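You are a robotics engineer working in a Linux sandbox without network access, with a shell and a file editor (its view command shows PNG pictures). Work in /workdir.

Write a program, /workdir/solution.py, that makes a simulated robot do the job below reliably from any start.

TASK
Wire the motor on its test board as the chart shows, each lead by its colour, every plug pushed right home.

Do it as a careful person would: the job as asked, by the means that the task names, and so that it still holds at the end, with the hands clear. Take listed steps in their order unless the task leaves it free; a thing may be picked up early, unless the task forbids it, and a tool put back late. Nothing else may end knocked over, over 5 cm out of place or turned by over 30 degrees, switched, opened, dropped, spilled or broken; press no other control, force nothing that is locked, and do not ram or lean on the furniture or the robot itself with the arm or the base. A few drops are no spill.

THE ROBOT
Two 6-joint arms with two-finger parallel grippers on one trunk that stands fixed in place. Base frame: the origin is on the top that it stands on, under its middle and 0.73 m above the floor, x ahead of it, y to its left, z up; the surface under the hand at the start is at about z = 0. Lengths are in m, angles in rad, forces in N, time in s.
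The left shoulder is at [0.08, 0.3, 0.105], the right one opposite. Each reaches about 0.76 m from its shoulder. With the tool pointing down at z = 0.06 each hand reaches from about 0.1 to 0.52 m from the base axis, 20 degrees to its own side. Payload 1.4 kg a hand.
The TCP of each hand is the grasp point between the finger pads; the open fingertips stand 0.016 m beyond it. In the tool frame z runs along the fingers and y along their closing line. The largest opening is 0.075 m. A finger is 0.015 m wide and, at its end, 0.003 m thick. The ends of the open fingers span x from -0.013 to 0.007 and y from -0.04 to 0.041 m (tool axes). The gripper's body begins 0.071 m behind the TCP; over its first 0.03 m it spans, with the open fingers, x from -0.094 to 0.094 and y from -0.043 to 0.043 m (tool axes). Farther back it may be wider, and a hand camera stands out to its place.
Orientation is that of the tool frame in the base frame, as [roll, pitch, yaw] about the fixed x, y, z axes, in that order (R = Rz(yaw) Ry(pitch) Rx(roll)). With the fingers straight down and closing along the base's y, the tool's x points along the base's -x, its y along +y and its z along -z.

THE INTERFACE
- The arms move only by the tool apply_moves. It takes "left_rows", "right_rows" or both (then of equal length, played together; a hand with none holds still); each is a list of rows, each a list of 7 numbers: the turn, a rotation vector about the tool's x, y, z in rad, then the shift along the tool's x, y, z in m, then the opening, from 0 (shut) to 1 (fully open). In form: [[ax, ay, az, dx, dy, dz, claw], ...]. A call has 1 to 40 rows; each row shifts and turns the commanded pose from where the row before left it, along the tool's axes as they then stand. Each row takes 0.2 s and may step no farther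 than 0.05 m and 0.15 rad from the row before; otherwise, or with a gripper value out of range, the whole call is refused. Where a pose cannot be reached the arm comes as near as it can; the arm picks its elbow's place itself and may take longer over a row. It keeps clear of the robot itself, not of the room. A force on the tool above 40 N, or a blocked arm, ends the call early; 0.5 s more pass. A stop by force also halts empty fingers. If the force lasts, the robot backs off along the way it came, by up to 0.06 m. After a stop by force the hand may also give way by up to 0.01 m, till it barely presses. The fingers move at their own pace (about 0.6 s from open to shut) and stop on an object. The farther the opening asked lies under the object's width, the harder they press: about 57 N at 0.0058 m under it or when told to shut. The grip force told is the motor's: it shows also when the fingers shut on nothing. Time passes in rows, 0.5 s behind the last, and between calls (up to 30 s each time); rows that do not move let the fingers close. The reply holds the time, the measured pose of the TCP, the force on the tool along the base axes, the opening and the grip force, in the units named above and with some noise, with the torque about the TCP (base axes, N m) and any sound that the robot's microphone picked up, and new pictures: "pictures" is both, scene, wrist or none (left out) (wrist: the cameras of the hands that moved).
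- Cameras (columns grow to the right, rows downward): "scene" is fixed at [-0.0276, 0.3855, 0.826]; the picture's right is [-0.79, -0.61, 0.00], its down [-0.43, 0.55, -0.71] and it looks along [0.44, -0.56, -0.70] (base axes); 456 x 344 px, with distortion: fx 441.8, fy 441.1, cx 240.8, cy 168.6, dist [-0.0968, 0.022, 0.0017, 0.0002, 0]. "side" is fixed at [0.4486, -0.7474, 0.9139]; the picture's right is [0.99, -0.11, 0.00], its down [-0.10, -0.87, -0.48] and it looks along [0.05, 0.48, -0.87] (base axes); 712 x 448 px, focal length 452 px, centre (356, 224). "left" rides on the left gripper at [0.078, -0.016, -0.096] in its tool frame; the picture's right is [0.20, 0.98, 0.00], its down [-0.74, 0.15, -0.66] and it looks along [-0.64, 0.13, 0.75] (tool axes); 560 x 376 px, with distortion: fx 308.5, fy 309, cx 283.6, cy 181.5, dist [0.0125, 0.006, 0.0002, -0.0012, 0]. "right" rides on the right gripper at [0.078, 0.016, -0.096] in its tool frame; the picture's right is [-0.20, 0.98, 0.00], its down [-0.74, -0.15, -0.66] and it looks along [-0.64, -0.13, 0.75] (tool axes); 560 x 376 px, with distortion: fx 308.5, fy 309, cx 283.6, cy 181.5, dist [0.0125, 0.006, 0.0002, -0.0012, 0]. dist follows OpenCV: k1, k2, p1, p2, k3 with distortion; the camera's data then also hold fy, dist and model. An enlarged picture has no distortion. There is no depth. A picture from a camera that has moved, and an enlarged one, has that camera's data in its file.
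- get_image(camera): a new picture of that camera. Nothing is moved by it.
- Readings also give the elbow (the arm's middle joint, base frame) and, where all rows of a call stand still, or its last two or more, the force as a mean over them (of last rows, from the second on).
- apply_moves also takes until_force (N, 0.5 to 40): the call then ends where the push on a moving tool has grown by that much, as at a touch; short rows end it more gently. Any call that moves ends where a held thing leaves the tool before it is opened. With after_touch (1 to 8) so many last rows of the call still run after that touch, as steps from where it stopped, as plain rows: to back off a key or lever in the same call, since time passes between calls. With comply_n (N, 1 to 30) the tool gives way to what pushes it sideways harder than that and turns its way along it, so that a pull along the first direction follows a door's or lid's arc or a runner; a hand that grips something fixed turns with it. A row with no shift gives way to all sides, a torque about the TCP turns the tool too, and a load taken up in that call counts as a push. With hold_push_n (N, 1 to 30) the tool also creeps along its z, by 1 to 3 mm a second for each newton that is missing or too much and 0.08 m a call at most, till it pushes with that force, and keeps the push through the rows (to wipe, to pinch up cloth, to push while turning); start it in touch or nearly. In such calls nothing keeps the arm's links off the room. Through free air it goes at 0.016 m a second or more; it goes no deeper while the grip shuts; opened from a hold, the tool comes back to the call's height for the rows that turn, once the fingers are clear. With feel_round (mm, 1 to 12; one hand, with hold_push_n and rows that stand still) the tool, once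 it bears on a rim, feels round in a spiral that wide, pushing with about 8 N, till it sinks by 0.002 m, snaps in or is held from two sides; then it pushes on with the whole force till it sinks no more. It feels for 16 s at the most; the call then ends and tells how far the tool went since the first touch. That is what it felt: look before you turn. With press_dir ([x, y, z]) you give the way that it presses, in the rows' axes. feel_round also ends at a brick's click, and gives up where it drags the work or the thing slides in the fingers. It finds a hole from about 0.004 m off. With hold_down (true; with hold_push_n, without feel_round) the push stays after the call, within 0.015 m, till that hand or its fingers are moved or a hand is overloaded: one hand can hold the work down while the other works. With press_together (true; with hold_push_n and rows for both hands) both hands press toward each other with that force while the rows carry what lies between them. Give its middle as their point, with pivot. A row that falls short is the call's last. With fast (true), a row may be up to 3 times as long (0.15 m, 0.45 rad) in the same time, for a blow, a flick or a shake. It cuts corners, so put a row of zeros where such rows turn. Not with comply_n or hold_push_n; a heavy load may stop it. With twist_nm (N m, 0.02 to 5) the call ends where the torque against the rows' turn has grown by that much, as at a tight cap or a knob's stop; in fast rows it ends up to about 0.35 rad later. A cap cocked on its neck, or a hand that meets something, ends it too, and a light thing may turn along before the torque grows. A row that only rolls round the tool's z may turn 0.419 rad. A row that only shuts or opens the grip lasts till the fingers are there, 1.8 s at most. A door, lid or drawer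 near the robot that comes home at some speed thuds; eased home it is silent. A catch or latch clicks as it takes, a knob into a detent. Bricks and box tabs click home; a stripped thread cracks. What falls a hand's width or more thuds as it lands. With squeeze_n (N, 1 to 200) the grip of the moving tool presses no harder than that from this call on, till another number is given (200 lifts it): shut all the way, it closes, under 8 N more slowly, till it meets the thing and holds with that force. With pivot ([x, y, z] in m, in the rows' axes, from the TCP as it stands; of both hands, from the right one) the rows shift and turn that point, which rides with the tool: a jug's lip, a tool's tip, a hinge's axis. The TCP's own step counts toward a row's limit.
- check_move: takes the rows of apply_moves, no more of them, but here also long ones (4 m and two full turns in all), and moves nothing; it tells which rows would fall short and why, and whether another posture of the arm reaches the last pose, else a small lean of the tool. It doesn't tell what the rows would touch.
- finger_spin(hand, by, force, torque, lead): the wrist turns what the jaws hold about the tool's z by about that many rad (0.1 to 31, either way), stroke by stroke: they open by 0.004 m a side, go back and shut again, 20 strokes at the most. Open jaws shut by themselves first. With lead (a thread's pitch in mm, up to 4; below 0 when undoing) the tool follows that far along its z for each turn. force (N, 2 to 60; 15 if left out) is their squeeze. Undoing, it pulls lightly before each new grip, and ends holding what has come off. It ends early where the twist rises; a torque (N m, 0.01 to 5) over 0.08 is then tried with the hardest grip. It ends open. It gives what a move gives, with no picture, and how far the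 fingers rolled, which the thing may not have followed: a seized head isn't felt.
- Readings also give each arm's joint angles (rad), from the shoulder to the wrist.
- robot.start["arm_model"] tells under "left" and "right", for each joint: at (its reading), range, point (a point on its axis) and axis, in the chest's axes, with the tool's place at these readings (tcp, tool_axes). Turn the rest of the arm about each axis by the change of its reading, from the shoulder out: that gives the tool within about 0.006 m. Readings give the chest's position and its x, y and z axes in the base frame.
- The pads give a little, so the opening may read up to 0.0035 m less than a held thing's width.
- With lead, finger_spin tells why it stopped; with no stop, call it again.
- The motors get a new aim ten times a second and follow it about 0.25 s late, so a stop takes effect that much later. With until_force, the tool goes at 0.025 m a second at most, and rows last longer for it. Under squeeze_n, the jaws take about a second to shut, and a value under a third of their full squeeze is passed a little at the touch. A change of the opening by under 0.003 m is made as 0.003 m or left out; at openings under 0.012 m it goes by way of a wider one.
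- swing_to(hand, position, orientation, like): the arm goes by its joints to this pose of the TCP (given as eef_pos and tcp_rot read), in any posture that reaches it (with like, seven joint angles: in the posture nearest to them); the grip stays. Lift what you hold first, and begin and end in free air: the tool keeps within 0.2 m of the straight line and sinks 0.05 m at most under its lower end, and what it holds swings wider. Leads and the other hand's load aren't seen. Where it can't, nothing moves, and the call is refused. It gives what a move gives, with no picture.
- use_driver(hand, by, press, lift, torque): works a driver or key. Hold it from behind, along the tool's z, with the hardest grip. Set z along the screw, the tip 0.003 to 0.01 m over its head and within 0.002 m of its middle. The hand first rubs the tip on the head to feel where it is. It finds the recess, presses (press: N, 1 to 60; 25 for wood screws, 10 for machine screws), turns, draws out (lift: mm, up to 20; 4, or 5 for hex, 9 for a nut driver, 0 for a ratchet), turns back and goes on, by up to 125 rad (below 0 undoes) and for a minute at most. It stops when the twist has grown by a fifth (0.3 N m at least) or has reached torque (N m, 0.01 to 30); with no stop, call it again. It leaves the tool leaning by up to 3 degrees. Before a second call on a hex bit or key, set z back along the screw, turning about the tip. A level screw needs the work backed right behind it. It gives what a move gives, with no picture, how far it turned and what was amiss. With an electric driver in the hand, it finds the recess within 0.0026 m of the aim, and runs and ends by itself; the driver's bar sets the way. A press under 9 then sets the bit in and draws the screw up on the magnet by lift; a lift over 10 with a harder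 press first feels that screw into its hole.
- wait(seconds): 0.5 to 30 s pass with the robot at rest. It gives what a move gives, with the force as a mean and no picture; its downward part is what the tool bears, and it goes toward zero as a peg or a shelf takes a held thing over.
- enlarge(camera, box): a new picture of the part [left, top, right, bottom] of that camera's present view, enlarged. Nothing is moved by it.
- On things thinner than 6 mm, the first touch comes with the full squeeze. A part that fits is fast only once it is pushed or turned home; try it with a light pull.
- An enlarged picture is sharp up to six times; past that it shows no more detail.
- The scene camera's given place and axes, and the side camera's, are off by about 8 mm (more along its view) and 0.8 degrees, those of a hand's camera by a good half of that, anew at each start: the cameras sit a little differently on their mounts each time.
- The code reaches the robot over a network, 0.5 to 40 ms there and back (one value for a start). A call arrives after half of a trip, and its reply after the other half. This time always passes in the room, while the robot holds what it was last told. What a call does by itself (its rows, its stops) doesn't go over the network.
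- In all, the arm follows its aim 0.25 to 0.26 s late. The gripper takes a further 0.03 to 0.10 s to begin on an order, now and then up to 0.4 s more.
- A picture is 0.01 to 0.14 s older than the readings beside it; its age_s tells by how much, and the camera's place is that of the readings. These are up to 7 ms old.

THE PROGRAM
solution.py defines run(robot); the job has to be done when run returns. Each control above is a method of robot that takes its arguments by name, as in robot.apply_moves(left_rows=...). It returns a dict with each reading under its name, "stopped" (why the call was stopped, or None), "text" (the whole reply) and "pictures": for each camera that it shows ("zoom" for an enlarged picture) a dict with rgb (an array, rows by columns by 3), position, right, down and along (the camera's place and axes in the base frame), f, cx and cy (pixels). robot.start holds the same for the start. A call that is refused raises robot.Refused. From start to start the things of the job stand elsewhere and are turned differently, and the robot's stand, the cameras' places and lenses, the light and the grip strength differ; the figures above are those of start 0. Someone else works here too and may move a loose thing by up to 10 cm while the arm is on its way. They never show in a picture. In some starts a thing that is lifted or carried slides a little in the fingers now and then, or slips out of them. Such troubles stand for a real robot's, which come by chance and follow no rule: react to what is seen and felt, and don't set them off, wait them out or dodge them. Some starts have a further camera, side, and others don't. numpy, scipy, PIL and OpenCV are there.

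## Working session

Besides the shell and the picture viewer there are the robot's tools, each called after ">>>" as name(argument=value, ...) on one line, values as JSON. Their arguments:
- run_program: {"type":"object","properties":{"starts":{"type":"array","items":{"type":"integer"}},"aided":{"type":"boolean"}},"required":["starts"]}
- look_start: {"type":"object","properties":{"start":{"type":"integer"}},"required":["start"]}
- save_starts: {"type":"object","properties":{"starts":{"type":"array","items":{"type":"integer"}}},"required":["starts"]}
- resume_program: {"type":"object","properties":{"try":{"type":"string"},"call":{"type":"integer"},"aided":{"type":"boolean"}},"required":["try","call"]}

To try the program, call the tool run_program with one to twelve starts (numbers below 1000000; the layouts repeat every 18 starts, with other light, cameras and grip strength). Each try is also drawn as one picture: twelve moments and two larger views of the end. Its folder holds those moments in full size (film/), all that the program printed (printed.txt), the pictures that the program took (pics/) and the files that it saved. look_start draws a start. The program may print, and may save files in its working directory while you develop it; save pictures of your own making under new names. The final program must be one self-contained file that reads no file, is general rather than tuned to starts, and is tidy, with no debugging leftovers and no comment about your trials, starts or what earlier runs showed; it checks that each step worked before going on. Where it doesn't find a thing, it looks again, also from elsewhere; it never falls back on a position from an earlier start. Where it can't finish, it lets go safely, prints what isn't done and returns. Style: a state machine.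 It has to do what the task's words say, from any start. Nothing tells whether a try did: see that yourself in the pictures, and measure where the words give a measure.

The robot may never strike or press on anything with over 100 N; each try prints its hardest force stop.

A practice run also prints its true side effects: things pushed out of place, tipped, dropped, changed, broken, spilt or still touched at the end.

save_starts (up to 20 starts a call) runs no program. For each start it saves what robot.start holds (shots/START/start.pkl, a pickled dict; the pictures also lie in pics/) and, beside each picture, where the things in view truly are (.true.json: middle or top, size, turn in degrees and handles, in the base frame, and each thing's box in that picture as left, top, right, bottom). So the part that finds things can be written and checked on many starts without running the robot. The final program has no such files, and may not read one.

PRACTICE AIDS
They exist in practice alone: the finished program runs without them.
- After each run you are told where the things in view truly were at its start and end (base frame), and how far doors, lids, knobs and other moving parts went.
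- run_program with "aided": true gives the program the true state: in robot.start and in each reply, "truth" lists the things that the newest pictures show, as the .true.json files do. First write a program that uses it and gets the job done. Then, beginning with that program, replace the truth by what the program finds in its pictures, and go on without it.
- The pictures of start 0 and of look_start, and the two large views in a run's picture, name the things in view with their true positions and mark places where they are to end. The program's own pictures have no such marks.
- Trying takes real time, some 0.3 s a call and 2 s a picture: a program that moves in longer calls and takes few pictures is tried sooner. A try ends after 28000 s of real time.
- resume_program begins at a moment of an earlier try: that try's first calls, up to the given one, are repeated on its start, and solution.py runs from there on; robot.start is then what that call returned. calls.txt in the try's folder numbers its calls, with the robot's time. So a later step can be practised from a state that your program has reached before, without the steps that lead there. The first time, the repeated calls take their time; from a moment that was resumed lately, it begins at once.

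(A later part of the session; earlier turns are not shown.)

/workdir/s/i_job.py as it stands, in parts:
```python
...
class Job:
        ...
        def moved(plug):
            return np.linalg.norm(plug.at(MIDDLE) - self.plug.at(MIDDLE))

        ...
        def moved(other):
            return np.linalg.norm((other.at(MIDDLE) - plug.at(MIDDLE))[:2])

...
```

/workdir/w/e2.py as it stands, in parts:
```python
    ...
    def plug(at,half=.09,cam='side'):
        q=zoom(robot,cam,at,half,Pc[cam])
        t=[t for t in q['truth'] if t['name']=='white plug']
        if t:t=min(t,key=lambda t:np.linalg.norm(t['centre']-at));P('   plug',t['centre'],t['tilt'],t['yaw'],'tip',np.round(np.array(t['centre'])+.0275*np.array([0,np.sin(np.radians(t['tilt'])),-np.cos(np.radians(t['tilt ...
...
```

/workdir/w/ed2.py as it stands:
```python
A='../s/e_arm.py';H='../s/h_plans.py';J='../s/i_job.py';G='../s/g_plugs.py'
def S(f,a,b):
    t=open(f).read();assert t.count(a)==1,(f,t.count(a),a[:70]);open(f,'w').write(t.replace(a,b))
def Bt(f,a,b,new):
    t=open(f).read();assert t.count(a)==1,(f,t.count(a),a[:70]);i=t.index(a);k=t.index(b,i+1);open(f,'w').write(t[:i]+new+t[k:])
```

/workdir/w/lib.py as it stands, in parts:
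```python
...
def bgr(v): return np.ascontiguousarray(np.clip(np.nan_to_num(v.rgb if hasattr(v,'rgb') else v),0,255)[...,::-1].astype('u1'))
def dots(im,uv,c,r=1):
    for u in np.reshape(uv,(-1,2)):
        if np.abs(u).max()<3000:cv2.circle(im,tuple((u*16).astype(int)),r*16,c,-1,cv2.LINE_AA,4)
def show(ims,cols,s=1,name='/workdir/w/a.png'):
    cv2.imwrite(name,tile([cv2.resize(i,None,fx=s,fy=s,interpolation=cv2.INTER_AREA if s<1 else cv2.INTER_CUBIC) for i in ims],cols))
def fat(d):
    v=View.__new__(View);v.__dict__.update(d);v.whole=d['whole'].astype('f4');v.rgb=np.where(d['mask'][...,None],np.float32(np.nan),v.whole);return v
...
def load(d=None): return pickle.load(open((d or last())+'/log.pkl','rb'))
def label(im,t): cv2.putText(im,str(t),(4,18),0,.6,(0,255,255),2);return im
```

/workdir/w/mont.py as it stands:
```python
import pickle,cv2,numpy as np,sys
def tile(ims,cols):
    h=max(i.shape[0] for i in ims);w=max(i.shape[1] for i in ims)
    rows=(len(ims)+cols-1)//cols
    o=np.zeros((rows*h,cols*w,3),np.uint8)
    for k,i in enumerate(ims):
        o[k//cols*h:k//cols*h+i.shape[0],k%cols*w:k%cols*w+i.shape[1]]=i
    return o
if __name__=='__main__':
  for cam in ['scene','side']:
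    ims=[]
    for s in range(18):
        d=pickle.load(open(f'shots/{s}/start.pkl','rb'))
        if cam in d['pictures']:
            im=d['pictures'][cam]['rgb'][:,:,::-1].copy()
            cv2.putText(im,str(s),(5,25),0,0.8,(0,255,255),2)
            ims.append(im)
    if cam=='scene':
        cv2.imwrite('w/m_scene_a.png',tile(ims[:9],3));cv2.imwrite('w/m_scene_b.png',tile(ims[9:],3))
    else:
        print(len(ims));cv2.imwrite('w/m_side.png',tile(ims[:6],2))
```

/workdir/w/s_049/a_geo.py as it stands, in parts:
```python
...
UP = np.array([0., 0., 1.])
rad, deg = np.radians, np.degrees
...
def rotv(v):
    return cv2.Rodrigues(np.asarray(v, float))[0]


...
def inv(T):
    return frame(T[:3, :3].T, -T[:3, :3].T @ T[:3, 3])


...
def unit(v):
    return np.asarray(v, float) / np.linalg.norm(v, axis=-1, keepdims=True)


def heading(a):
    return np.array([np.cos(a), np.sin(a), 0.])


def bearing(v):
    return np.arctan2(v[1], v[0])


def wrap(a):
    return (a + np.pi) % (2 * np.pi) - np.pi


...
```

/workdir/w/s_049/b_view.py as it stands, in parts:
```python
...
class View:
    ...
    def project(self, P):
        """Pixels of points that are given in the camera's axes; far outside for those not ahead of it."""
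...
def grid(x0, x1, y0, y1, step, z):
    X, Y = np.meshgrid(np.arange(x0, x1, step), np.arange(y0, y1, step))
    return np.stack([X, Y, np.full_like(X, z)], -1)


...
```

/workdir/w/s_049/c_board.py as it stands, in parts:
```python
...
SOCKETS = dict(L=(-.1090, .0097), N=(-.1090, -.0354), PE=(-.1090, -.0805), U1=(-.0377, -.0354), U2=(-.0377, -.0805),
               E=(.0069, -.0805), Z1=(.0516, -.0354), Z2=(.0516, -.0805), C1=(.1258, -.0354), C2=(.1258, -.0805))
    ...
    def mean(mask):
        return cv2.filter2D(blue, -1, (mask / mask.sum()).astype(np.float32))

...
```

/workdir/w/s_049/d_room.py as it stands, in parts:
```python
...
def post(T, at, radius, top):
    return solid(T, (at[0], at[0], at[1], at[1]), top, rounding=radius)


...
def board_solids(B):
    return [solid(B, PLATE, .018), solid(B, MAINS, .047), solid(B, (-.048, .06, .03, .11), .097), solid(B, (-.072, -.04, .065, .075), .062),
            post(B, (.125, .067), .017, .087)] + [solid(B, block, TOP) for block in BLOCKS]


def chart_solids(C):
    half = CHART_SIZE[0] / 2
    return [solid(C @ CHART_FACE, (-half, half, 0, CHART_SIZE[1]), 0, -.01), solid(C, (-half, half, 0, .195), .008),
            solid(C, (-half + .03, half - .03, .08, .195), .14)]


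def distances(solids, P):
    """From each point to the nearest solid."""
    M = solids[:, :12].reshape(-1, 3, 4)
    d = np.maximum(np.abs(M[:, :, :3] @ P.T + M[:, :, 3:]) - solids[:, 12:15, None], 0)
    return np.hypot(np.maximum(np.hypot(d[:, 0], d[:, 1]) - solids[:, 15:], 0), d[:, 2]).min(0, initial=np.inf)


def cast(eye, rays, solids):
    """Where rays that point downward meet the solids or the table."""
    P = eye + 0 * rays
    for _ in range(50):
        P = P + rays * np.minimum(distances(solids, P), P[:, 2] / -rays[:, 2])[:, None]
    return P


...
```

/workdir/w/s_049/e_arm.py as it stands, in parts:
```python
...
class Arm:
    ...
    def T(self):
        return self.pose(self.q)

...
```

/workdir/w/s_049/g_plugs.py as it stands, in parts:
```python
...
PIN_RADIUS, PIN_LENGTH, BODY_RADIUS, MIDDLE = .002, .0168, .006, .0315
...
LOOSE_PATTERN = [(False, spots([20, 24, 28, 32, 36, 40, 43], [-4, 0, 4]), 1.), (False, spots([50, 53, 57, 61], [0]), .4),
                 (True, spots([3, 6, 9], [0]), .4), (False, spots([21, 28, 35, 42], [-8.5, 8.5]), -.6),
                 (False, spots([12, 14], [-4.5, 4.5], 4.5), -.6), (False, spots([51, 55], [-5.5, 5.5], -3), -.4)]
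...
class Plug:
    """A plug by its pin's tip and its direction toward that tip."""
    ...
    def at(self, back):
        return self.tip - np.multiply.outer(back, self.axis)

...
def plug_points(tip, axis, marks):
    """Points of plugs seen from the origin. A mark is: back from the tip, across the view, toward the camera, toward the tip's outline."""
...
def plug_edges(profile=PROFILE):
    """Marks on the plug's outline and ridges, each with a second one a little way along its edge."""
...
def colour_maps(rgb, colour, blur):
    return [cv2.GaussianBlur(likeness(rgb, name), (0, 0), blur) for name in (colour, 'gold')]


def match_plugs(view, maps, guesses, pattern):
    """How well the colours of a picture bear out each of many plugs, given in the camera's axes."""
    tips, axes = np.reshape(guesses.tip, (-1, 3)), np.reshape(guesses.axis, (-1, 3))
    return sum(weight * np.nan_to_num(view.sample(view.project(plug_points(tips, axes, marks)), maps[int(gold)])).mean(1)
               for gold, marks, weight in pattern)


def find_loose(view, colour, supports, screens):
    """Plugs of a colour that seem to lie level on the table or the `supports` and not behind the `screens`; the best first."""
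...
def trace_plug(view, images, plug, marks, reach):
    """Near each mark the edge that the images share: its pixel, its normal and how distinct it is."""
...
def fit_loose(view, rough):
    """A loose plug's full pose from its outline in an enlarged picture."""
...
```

```bash
cd /workdir; cat > w/t60.py <<'E'
exec(open('/workdir/w/lib.py').read())
out=[]
for d in sorted(glob.glob('/workdir/runs/049*')):
    try:R=load(d)
    except Exception as e:continue
    L=[r for r in R if r['tag']=='lying']
    for n,r in enumerate(L):
        v=fat(r['v']);rough=Plug(*r['rough'])
        t=time.time()
        a=fit_loose(v,rough)
        flip=Plug(rough.at(2*MIDDLE),-rough.axis)
        b=fit_loose(v,flip)
        maps=colour_maps(v.rgb,r['colour'],2)
        m=[match_plugs(v,maps,p.moved(inv(v.T)),LOOSE_PATTERN)[0] for p in (a,b)]
        print(d[-7:],n,r['colour'],'fit %.2f %.2f'%(a.score,b.score),'pat %.2f %.2f'%tuple(m),'pitch %d %d'%(deg(a.axis[2]),deg(b.axis[2])),'d %.0f %.0f'%tuple(1000*np.linalg.norm(p.at(MIDDLE)-rough.at(MIDDLE)) for p in (a,b)),'%.1fs'%(time.time()-t),'<<<' if b.score>a.score-.1 or a.score<.5 else '',flush=True)
    del R
E
timeout 550 python3 w/t60.py > w/t60.txt; wc -l w/t60.txt; grep -c '<<<' w/t60.txt; grep '<<<' w/t60.txt; head -20 w/t60.txt
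```

```text
379 w/t60.txt
93
start21 0 brown fit 0.66 0.56 pat 1.72 1.18 pitch -1 1 d 5 7 0.9s <<<
start21 2 brown fit 0.27 0.26 pat -0.02 -0.03 pitch 0 5 d 5 1 1.1s <<<
start21 3 brown fit 0.24 0.23 pat 0.19 -0.16 pitch -1 0 d 5 2 1.0s <<<
start21 4 brown fit 0.25 0.24 pat 0.29 0.11 pitch 0 0 d 1 2 0.9s <<<
start21 5 brown fit 0.30 0.30 pat 0.96 0.98 pitch 8 0 d 6 4 0.9s <<<
start21 7 brown fit 0.32 0.27 pat 0.99 0.95 pitch -1 0 d 6 4 1.0s <<<
start21 8 brown fit 0.27 0.30 pat 0.75 0.79 pitch 3 0 d 9 1 1.0s <<<
start21 10 brown fit 0.25 0.25 pat 0.93 0.80 pitch -3 0 d 8 1 0.9s <<<
start21 11 brown fit 0.48 0.51 pat 1.67 1.16 pitch -17 0 d 2 3 0.9s <<<
start21 16 blue fit 0.52 0.43 pat 1.49 1.00 pitch -17 12 d 9 10 0.4s <<<
start21 18 green fit 0.66 0.60 pat 1.75 0.98 pitch 0 2 d 2 3 0.4s <<<
start21 19 green fit 0.53 0.53 pat 1.38 1.00 pitch 0 0 d 3 2 0.4s <<<
start21 21 green fit 0.44 0.38 pat 1.78 1.00 pitch -14 23 d 8 7 0.4s <<<
start21 22 red fit 0.62 0.53 pat 1.70 1.00 pitch 0 5 d 1 5 0.4s <<<
start21 25 red fit 0.62 0.56 pat 1.70 1.00 pitch 3 1 d 2 4 0.4s <<<
start21 28 white fit 0.63 0.58 pat 1.71 1.10 pitch 3 2 d 3 3 0.5s <<<
start25 0 brown fit 0.62 0.57 pat 1.78 1.34 pitch -1 3 d 4 5 0.6s <<<
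start25 1 brown fit 0.69 0.61 pat 1.77 1.38 pitch 0 -2 d 7 7 0.5s <<<
start25 2 brown fit 0.50 0.49 pat 1.65 1.13 pitch -4 9 d 2 1 0.5s <<<
start25 14 green fit 0.27 0.30 pat -0.05 -0.15 pitch -5 0 d 1 3 0.5s <<<
start25 25 red fit 0.68 0.60 pat 1.75 1.01 pitch 0 1 d 1 2 0.4s <<<
start25 30 white fit 0.68 0.58 pat 1.42 0.80 pitch 1 0 d 3 4 0.4s <<<
start26 0 brown fit 0.72 0.62 pat 1.78 1.19 pitch 0 -2 d 2 2 0.8s <<<
start26 1 brown fit 0.65 0.61 pat 1.73 1.03 pitch 0 2 d 2 2 0.8s <<<
start26 14 green fit 0.76 0.67 pat 1.73 1.00 pitch 1 1 d 2 5 0.7s <<<
start26 16 green fit 0.67 0.57 pat 1.79 0.99 pitch -11 2 d 4 1 0.7s <<<
start26 24 red fit 0.69 0.59 pat 1.80 1.00 pitch 0 0 d 2 4 0.7s <<<
start26 28 white fit 0.55 0.60 pat 1.74 1.10 pitch -5 0 d 7 8 0.6s <<<
start26 32 white fit 0.56 0.54 pat 1.67 1.20 pitch -2 -2 d 8 10 0.7s <<<
start26 33 white fit 0.54 0.58 pat 1.63 1.21 pitch -2 -2 d 5 7 0.6s <<<
start27 15 green fit 0.50 0.42 pat 1.73 0.65 pitch -3 -2 d 9 9 0.4s <<<
start27 18 green fit 0.58 0.50 pat 1.28 0.80 pitch -6 0 d 5 4 0.4s <<<
start27 21 red fit 0.58 0.55 pat 1.28 0.70 pitch -3 -1 d 1 1 0.4s <<<
start27 24 red fit 0.62 0.56 pat 1.74 1.00 pitch -1 0 d 2 3 0.4s <<<
start27 29 white fit 0.21 0.22 pat 1.05 0.20 pitch 0 2 d 7 9 0.4s <<<
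start27 30 white fit 0.30 0.20 pat 0.31 -0.28 pitch 0 1 d 5 6 0.5s <<<
start29 0 brown fit 0.63 0.59 pat 1.80 1.19 pitch 0 0 d 5 5 0.4s <<<
start29 1 brown fit 0.61 0.56 pat 1.77 1.32 pitch 0 -4 d 5 5 0.4s <<<
start29 5 brown fit 0.58 0.52 pat 1.51 1.20 pitch -10 4 d 4 1 0.4s <<<
start29 16 green fit 0.40 0.36 pat 0.89 0.98 pitch 2 2 d 14 3 0.5s <<<
start29 23 red fit 0.69 0.61 pat 1.77 0.96 pitch 2 0 d 1 3 0.4s <<<
start29 26 white fit 0.68 0.59 pat 1.78 1.00 pitch 2 0 d 3 4 0.3s <<<
start31 25 green fit 0.61 0.56 pat 1.68 1.00 pitch 0 2 d 7 10 0.4s <<<
start31 32 red fit 0.46 0.40 pat 1.60 0.99 pitch 0 0 d 2 13 0.4s <<<
start31 37 red fit 0.62 0.53 pat 1.70 1.00 pitch 1 0 d 3 4 0.4s <<<
start31 42 white fit 0.63 0.54 pat 1.61 1.10 pitch 2 0 d 6 7 0.4s <<<
start31 43 white fit 0.60 0.50 pat 1.61 1.07 pitch 3 1 d 5 6 0.4s <<<
start31 46 brown fit 0.62 0.53 pat 1.41 1.22 pitch 0 4 d 1 4 0.4s <<<
start34 4 brown fit 0.53 0.47 pat 1.63 0.88 pitch -16 -2 d 8 7 0.8s <<<
start34 7 brown fit 0.62 0.52 pat 1.63 1.21 pitch -5 8 d 4 3 0.9s <<<
start34 9 brown fit 0.63 0.58 pat 1.66 1.24 pitch -4 0 d 3 2 0.8s <<<
start46 0 brown fit 0.66 0.61 pat 1.80 1.17 pitch 0 0 d 3 3 0.8s <<<
start46 1 brown fit 0.63 0.58 pat 1.78 1.17 pitch 0 -2 d 3 3 0.8s <<<
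start46 2 brown fit 0.70 0.61 pat 1.71 1.28 pitch 0 4 d 3 4 0.7s <<<
start46 9 blue fit 0.46 0.48 pat 1.63 1.09 pitch -18 16 d 8 8 0.7s <<<
start46 18 green fit 0.69 0.61 pat 1.78 0.99 pitch 0 2 d 7 6 0.7s <<<
start46 22 green fit 0.61 0.52 pat 1.65 1.04 pitch -8 9 d 4 6 0.7s <<<
start46 23 green fit 0.56 0.46 pat 1.64 1.01 pitch -9 6 d 5 5 0.7s <<<
start46 25 green fit 0.57 0.48 pat 1.28 1.11 pitch -16 17 d 13 11 0.6s <<<
start46 26 green fit 0.30 0.42 pat 1.04 0.86 pitch 13 1 d 3 3 0.7s <<<
start46 28 green fit 0.36 0.41 pat 0.99 0.86 pitch -2 3 d 9 1 0.7s <<<
start46 29 green fit 0.39 0.43 pat 0.94 0.79 pitch 0 0 d 3 5 0.8s <<<
start46 30 green fit 0.55 0.47 pat 1.68 1.03 pitch -10 -3 d 11 9 0.7s <<<
start46 32 green fit 0.34 0.40 pat 1.00 0.87 pitch -1 1 d 10 1 0.8s <<<
start46 33 green fit 0.34 0.33 pat 1.00 0.96 pitch -3 3 d 14 8 0.7s <<<
start46 34 green fit 0.58 0.52 pat 1.71 0.38 pitch -11 1 d 11 12 0.7s <<<
start46 36 green fit 0.34 0.43 pat 0.96 0.86 pitch -8 2 d 2 2 0.7s <<<
start46 37 green fit 0.50 0.50 pat 0.98 0.80 pitch 0 3 d 6 6 0.8s <<<
start46 38 green fit 0.34 0.42 pat 1.02 0.69 pitch -3 0 d 9 2 0.8s <<<
start46 43 red fit 0.67 0.63 pat 1.72 1.00 pitch 1 0 d 2 3 0.7s <<<
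start46 53 green fit 0.52 0.67 pat 0.98 1.48 pitch -1 -12 d 8 8 0.5s <<<
start46 58 green fit 0.66 0.61 pat 1.65 0.99 pitch 0 0 d 6 7 0.4s <<<
start46 63 green fit 0.48 0.44 pat 1.43 1.01 pitch -5 7 d 4 4 0.5s <<<
start46 64 green fit 0.47 0.45 pat 1.37 0.97 pitch 0 8 d 4 4 0.5s <<<
start46 66 green fit 0.50 0.41 pat 1.39 0.99 pitch -4 1 d 5 3 0.5s <<<
start53 16 green fit 0.36 0.40 pat 1.01 0.95 pitch -1 6 d 16 16 0.9s <<<
start53 18 green fit 0.37 0.40 pat 0.98 1.07 pitch -1 6 d 16 15 0.9s <<<
start53 20 green fit 0.35 0.41 pat 0.99 1.07 pitch -1 7 d 15 14 0.9s <<<
start53 22 green fit 0.38 0.41 pat 1.15 0.96 pitch 0 7 d 4 15 0.4s <<<
start53 26 green fit 0.55 0.47 pat 1.74 1.00 pitch -11 0 d 6 8 0.4s <<<
start53 32 red fit 0.58 0.55 pat 1.70 1.00 pitch 1 -4 d 1 5 0.4s <<<
start53 33 red fit 0.57 0.56 pat 1.72 0.99 pitch 7 0 d 3 4 0.4s <<<
start53 41 white fit 0.19 0.13 pat 1.12 0.41 pitch 0 1 d 3 16 0.6s <<<
start53 42 white fit 0.16 0.24 pat 1.18 0.38 pitch 7 0 d 7 3 0.5s <<<
start53 43 white fit 0.21 0.23 pat 0.86 0.19 pitch -13 4 d 10 4 0.6s <<<
start53 44 white fit 0.44 0.31 pat 1.62 1.18 pitch -2 2 d 5 20 0.4s <<<
start53 45 white fit 0.36 0.35 pat 1.70 0.51 pitch -20 7 d 6 4 0.5s <<<
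start53 54 green fit 0.25 0.28 pat 1.29 1.11 pitch -8 2 d 3 1 0.4s <<<
start53 55 green fit 0.29 0.33 pat 0.97 0.75 pitch 2 0 d 2 6 0.4s <<<
start53 60 green fit 0.42 0.40 pat 1.52 0.58 pitch -1 1 d 5 5 0.4s <<<
start53 62 green fit 0.38 0.41 pat 1.68 0.84 pitch 5 0 d 8 6 0.4s <<<
start53 63 green fit 0.41 0.29 pat 1.54 0.70 pitch -2 0 d 7 3 0.4s <<<
start53 65 green fit 0.42 0.44 pat 1.61 0.75 pitch 0 0 d 4 4 0.4s <<<
start21 0 brown fit 0.66 0.56 pat 1.72 1.18 pitch -1 1 d 5 7 0.9s <<<
start21 1 brown fit 0.67 0.46 pat 1.66 1.11 pitch 0 4 d 5 7 0.8s 
start21 2 brown fit 0.27 0.26 pat -0.02 -0.03 pitch 0 5 d 5 1 1.1s <<<
start21 3 brown fit 0.24 0.23 pat 0.19 -0.16 pitch -1 0 d 5 2 1.0s <<<
start21 4 brown fit 0.25 0.24 pat 0.29 0.11 pitch 0 0 d 1 2 0.9s <<<
start21 5 brown fit 0.30 0.30 pat 0.96 0.98 pitch 8 0 d 6 4 0.9s <<<
start21 6 brown fit 0.62 0.44 pat 1.76 1.14 pitch -13 14 d 4 5 0.9s 
start21 7 brown fit 0.32 0.27 pat 0.99 0.95 pitch -1 0 d 6 4 1.0s <<<
start21 8 brown fit 0.27 0.30 pat 0.75 0.79 pitch 3 0 d 9 1 1.0s <<<
start21 9 brown fit 0.61 0.42 pat 1.76 1.17 pitch -13 15 d 5 5 1.0s 
start21 10 brown fit 0.25 0.25 pat 0.93 0.80 pitch -3 0 d 8 1 0.9s <<<
start21 11 brown fit 0.48 0.51 pat 1.67 1.16 pitch -17 0 d 2 3 0.9s <<<
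start21 12 brown fit 0.62 0.48 pat 1.19 0.85 pitch -11 13 d 6 6 0.9s 
start21 13 brown fit 0.65 0.52 pat 1.17 0.81 pitch -12 11 d 1 1 0.5s 
start21 14 blue fit 0.73 0.57 pat 1.64 1.00 pitch 0 6 d 1 3 0.4s 
start21 15 blue fit 0.73 0.56 pat 1.64 1.00 pitch 0 1 d 1 2 0.4s 
start21 16 blue fit 0.52 0.43 pat 1.49 1.00 pitch -17 12 d 9 10 0.4s <<<
start21 17 blue fit 0.60 0.41 pat 1.49 0.74 pitch -14 -2 d 9 10 0.4s 
start21 18 green fit 0.66 0.60 pat 1.75 0.98 pitch 0 2 d 2 3 0.4s <<<
start21 19 green fit 0.53 0.53 pat 1.38 1.00 pitch 0 0 d 3 2 0.4s <<<
```

```bash
cd /workdir; cat > w/t61.py <<'E'
exec(open('/workdir/w/lib.py').read())
ims=[]
for s,ns in (('21',[2,5,7,8,10]),('46',[26,28,29,32,37]),('53',[16,22,41,54,55]),('29',[16]),('27',[29,30]),('25',[14])):
    R=load('/workdir/runs/049_start'+s);L=[r for r in R if r['tag']=='lying']
    for n in ns:
        r=L[n];v=fat(r['v']);im=bgr(v.whole);p=Plug(*r['rough']).moved(inv(v.T));dots(im,v.project(plug_points(p.tip,p.axis,plug_edges()[0])),(0,255,255),2)
        ims.append(label(im,f'{s} {n}'))
show(ims,5,.7)
E
python3 w/t61.py
```

```text
(no output)
```

View /workdir/w/a.png

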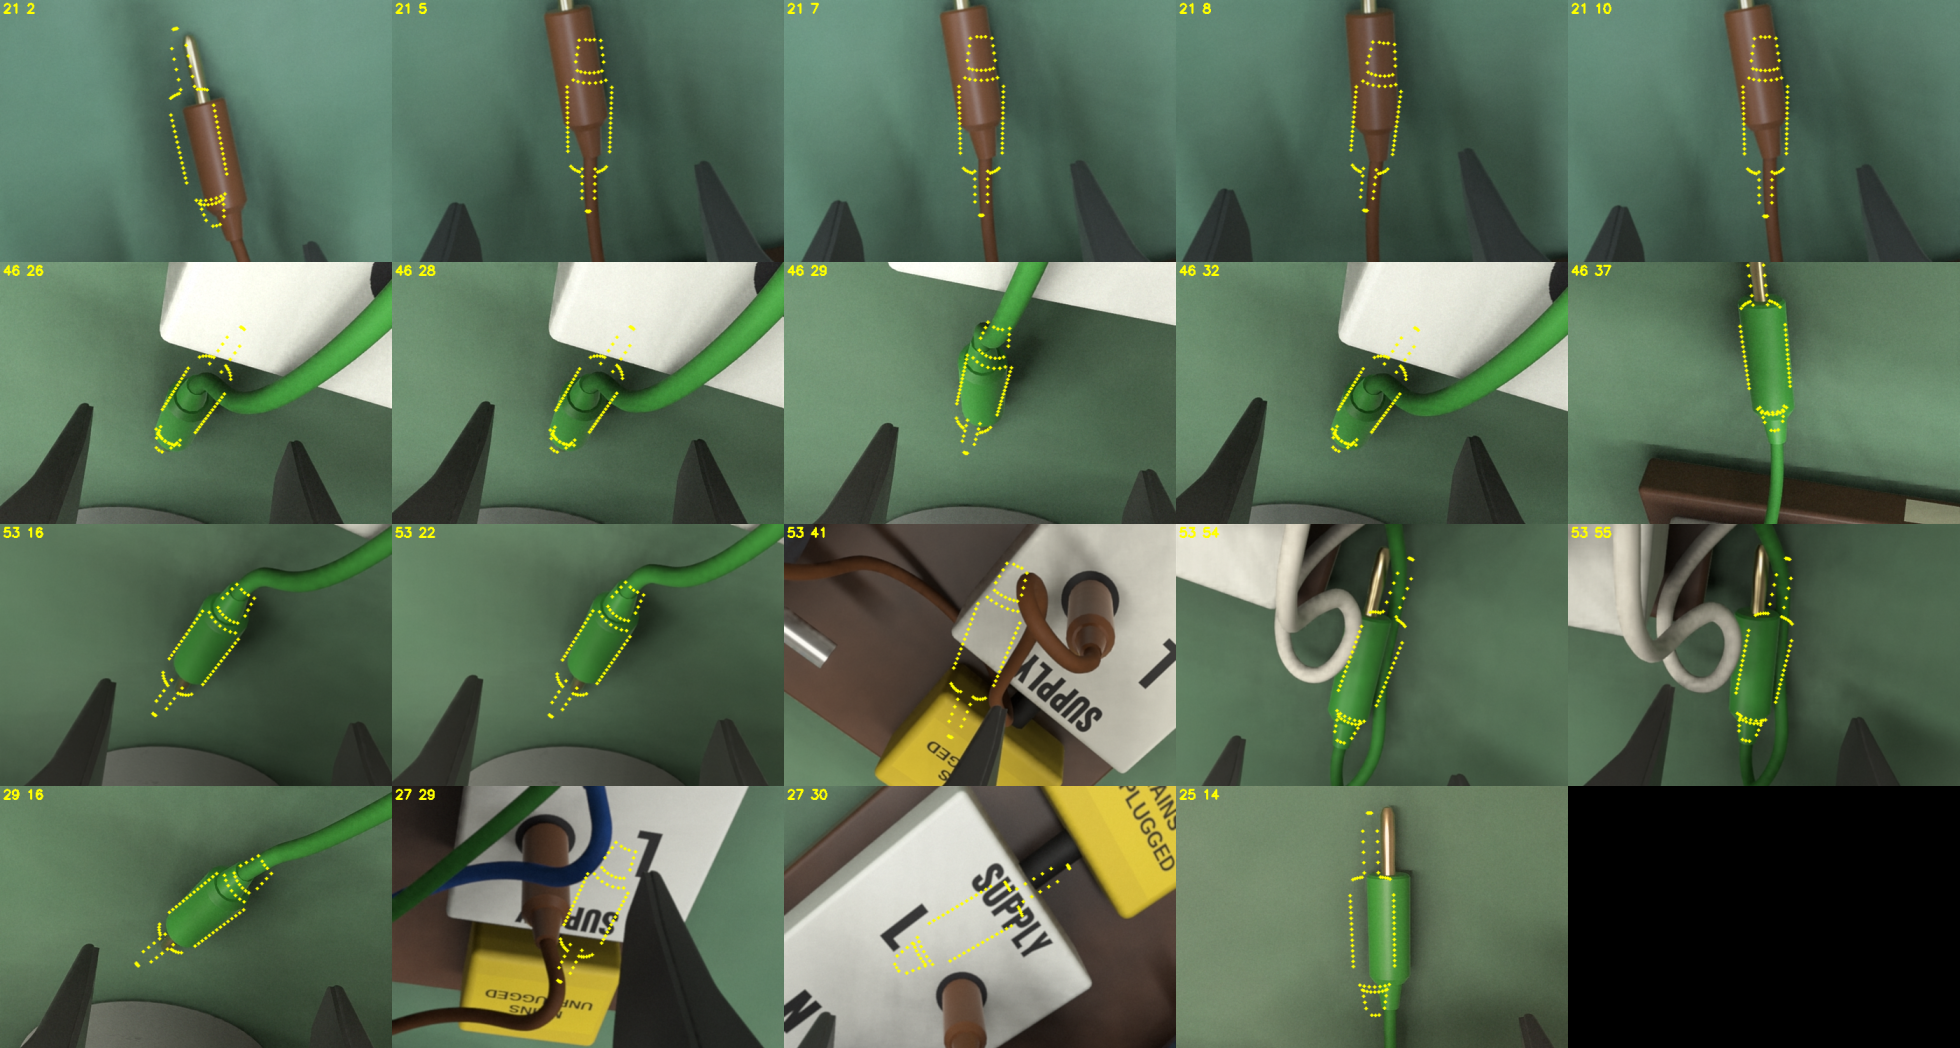

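```bash
cd /workdir/w; cat > e.py <<'E'
from ed2 import *
Bt(G,'def find_loose(','def trace_plug(','''def find_loose(view, colour, supports, screens):
    """Plugs of a colour on the table or the `supports` and not behind the `screens`, level or on their tips; the best first."""
    maps, eye = colour_maps(view.rgb, colour, .7), view.T[:3, 3]
    depth = cv2.distanceTransform((maps[0] > .5).astype(np.uint8), cv2.DIST_L2, 5)
    rows, columns = np.nonzero((depth >= 2.5) & (depth > ndi.maximum_filter(depth, 5) - .7))
    if not len(rows):
        return []
    rays = view.rays(np.c_[columns, rows])
    girth = depth[rows, columns] / view.f[0] * eye[2] / np.maximum(-rays[:, 2], 1e-3) * (rays @ view.T[:3, 2]) ** 1.5 / BODY_RADIUS
    rays = rays[(girth > .55) & (girth < 2.5) & (rays[:, 2] < -.2)]
    hits = cast(eye, rays[::1 + len(rays) // 500], np.r_[supports, screens])
    hits = hits[(distances(screens, hits) > .002) & (np.linalg.norm(hits - eye, axis=1) < .7)]
    if not len(hits):
        return []

    def match(hits, yaws, droops):
        i, yaws, droops = (column.ravel() for column in np.meshgrid(np.arange(len(hits)), yaws, droops))
        axes = np.c_[np.cos(yaws) * np.cos(droops), np.sin(yaws) * np.cos(droops), -np.sin(droops)]
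        rays, rise = unit(hits[i] - eye), np.maximum(PIN_RADIUS + MIDDLE * np.sin(droops), BODY_RADIUS)
        guesses = Plug(hits[i] + rays * rise[:, None] / rays[:, 2:] + MIDDLE * axes, axes)
        guesses.score = match_plugs(view, maps, guesses.moved(inv(view.T)), LOOSE_PATTERN) - .2 * droops
        return guesses, hits[i], droops

    rough, hits, droops = match(hits, rad(np.arange(0, 360, 10)), DROOPS if colour != 'white' else DROOPS[:2])
    free, plugs = rough.score > .7, []
    while free.any() and len(plugs) < 5:
        i = np.argmax(rough.score * free)
        middle, yaw = rough.at(MIDDLE)[i], bearing(rough.axis[i])
        near = grid(-.006, .0061, -.002, .0021, .001, 0).reshape(-1, 3) @ rotv(UP * yaw).T
        fine = match(hits[i] + near, yaw + rad(np.arange(-8, 9, 2)), {0, droops[i]})[0]
        best = fine.score > fine.score.max() - .02
        unmistakable = colour != 'white' and middle[0] > 0 and distances(supports, middle[None])[0] > .02
        plugs.append(Plug(fine.tip[best].mean(0), fine.axis[best].mean(0), fine.score.max() + .22 * unmistakable))
        apart = hits - hits[i]
        free &= np.linalg.norm(np.cross(apart, heading(yaw)), axis=1) + np.maximum(np.abs(apart @ heading(yaw)) - .025, 0) > .008
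    return sorted(plugs, key=lambda plug: -plug.score)


''')
S(G,"{0, droops[i]}","np.unique([0, droops[i]])")
S(G,"PIN_RADIUS, PIN_LENGTH, BODY_RADIUS, MIDDLE = .002, .0168, .006, .0315\n","PIN_RADIUS, PIN_LENGTH, BODY_RADIUS, MIDDLE = .002, .0168, .006, .0315\nDROOPS = rad([0, 17, 35, 55])\n")
E
python3 e.py; cat > t62.py <<'E'
exec(open('/workdir/w/lib.py').read())
new=find_loose
for d in sorted(glob.glob('/workdir/runs/049*')):
    try:R=load(d)
    except Exception as e:continue
    n=-1
    for r,l in zip(R,R[1:]):
        if l['tag']!='lying':continue
        n+=1
        v=fat(r['v']);B=r['B'];sup=np.array(board_solids(B));scr=np.array(chart_solids(r['C'])[:1]+[post(B,SOCKETS[k],BODY_RADIUS,.09) for k in r['seated'] if k!=r['socket']])
        rough=Plug(*l['rough']);fit=Plug(*l['fit']);t=time.time()
        ps=[p for p in new(v,r['colour'],sup,scr) if p.score>1.2];t=time.time()-t
        old=[Plug(*x) for x in r['loose'][r['colour']]]
        near=lambda ps:min(ps,key=lambda p:np.linalg.norm(p.at(MIDDLE)-fit.at(MIDDLE)),default=None)
        def ds(p):return 'none' if p is None else '%.2f d%2.0f a%4.0f p%3.0f'%(p.score,1000*np.linalg.norm(p.at(MIDDLE)-fit.at(MIDDLE)),deg(wrap(bearing(p.axis)-bearing(fit.axis))),deg(np.arcsin(p.axis[2])))
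        z=fat(l['v']);pz=new(z,r['colour'],sup,scr)
        print(d[-7:],n,r['colour'],'fitp%3.0f'%deg(fit.axis[2]),'| old',ds(near(old)),'| new',ds(near(ps)),'| zoom',ds(near([p for p in pz if p.score>1.])),'%.1fs'%t,flush=True)
    del R
E
timeout 570 python3 t62.py > t62.txt; wc -l t62.txt; awk '{print}' t62.txt | grep -v 'fitp *-\?[0-5] | old [0-9.]* d [0-7] a *-\?[0-9] p  0 | new [0-9.]* d [0-7] a *-\?[0-9] p *-\?0 | zoom [0-9.]* d [0-7] a *-\?[0-9] p *-\?0 ' | cut -c6- | head -150
```

```text
0 t62.txtTraceback (most recent call last):
  File "/workdir/w/t62.py", line 16, in <module>
    z=fat(l['v']);pz=new(z,r['colour'],sup,scr)
                     ~~~^^^^^^^^^^^^^^^^^^^^^^^
  File "/workdir/s/g_plugs.py", line 91, in find_loose
    rough, hits, droops = match(hits, rad(np.arange(0, 360, 10)), DROOPS if colour != 'white' else DROOPS[:2])
                          ~~~~~^^^^^^^^^^^^^^^^^^^^^^^^^^^^^^^^^^^^^^^^^^^^^^^^^^^^^^^^^^^^^^^^^^^^^^^^^^^^^^^
  File "/workdir/s/g_plugs.py", line 88, in match
    guesses.score = match_plugs(view, maps, guesses.moved(inv(view.T)), LOOSE_PATTERN) - .2 * droops
                    ~~~~~~~~~~~^^^^^^^^^^^^^^^^^^^^^^^^^^^^^^^^^^^^^^^^^^^^^^^^^^^^^^^
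  File "/workdir/s/g_plugs.py", line 64, in match_plugs
    return sum(weight * np.nan_to_num(view.sample(view.project(plug_points(tips, axes, marks)), maps[int(gold)])).mean(1)
               for gold, marks, weight in pattern)
  File "/workdir/s/g_plugs.py", line 64, in <genexpr>
    return sum(weight * np.nan_to_num(view.sample(view.project(plug_points(tips, axes, marks)), maps[int(gold)])).mean(1)
                                      ~~~~~~~~~~~^^^^^^^^^^^^^^^^^^^^^^^^^^^^^^^^^^^^^^^^^^^^^^^^^^^^^^^^^^^^^^^
  File "/workdir/s/b_view.py", line 47, in sample
    return cv2.remap(self.rgb if image is None else image, uv[..., 0], uv[..., 1], cv2.INTER_LINEAR,
           ~~~~~~~~~^^^^^^^^^^^^^^^^^^^^^^^^^^^^^^^^^^^^^^^^^^^^^^^^^^^^^^^^^^^^^^^^^^^^^^^^^^^^^^^^
                     borderMode=cv2.BORDER_CONSTANT, borderValue=(np.nan,) * 4)
                     ^^^^^^^^^^^^^^^^^^^^^^^^^^^^^^^^^^^^^^^^^^^^^^^^^^^^^^^^^^
cv2.error: OpenCV(4.12.0) /io/opencv/modules/imgproc/src/imgwarp.cpp:1713: error: (-215:Assertion failed) dst.cols < SHRT_MAX && dst.rows < SHRT_MAX && src.cols < SHRT_MAX && src.rows < SHRT_MAX in function 'remap'
```

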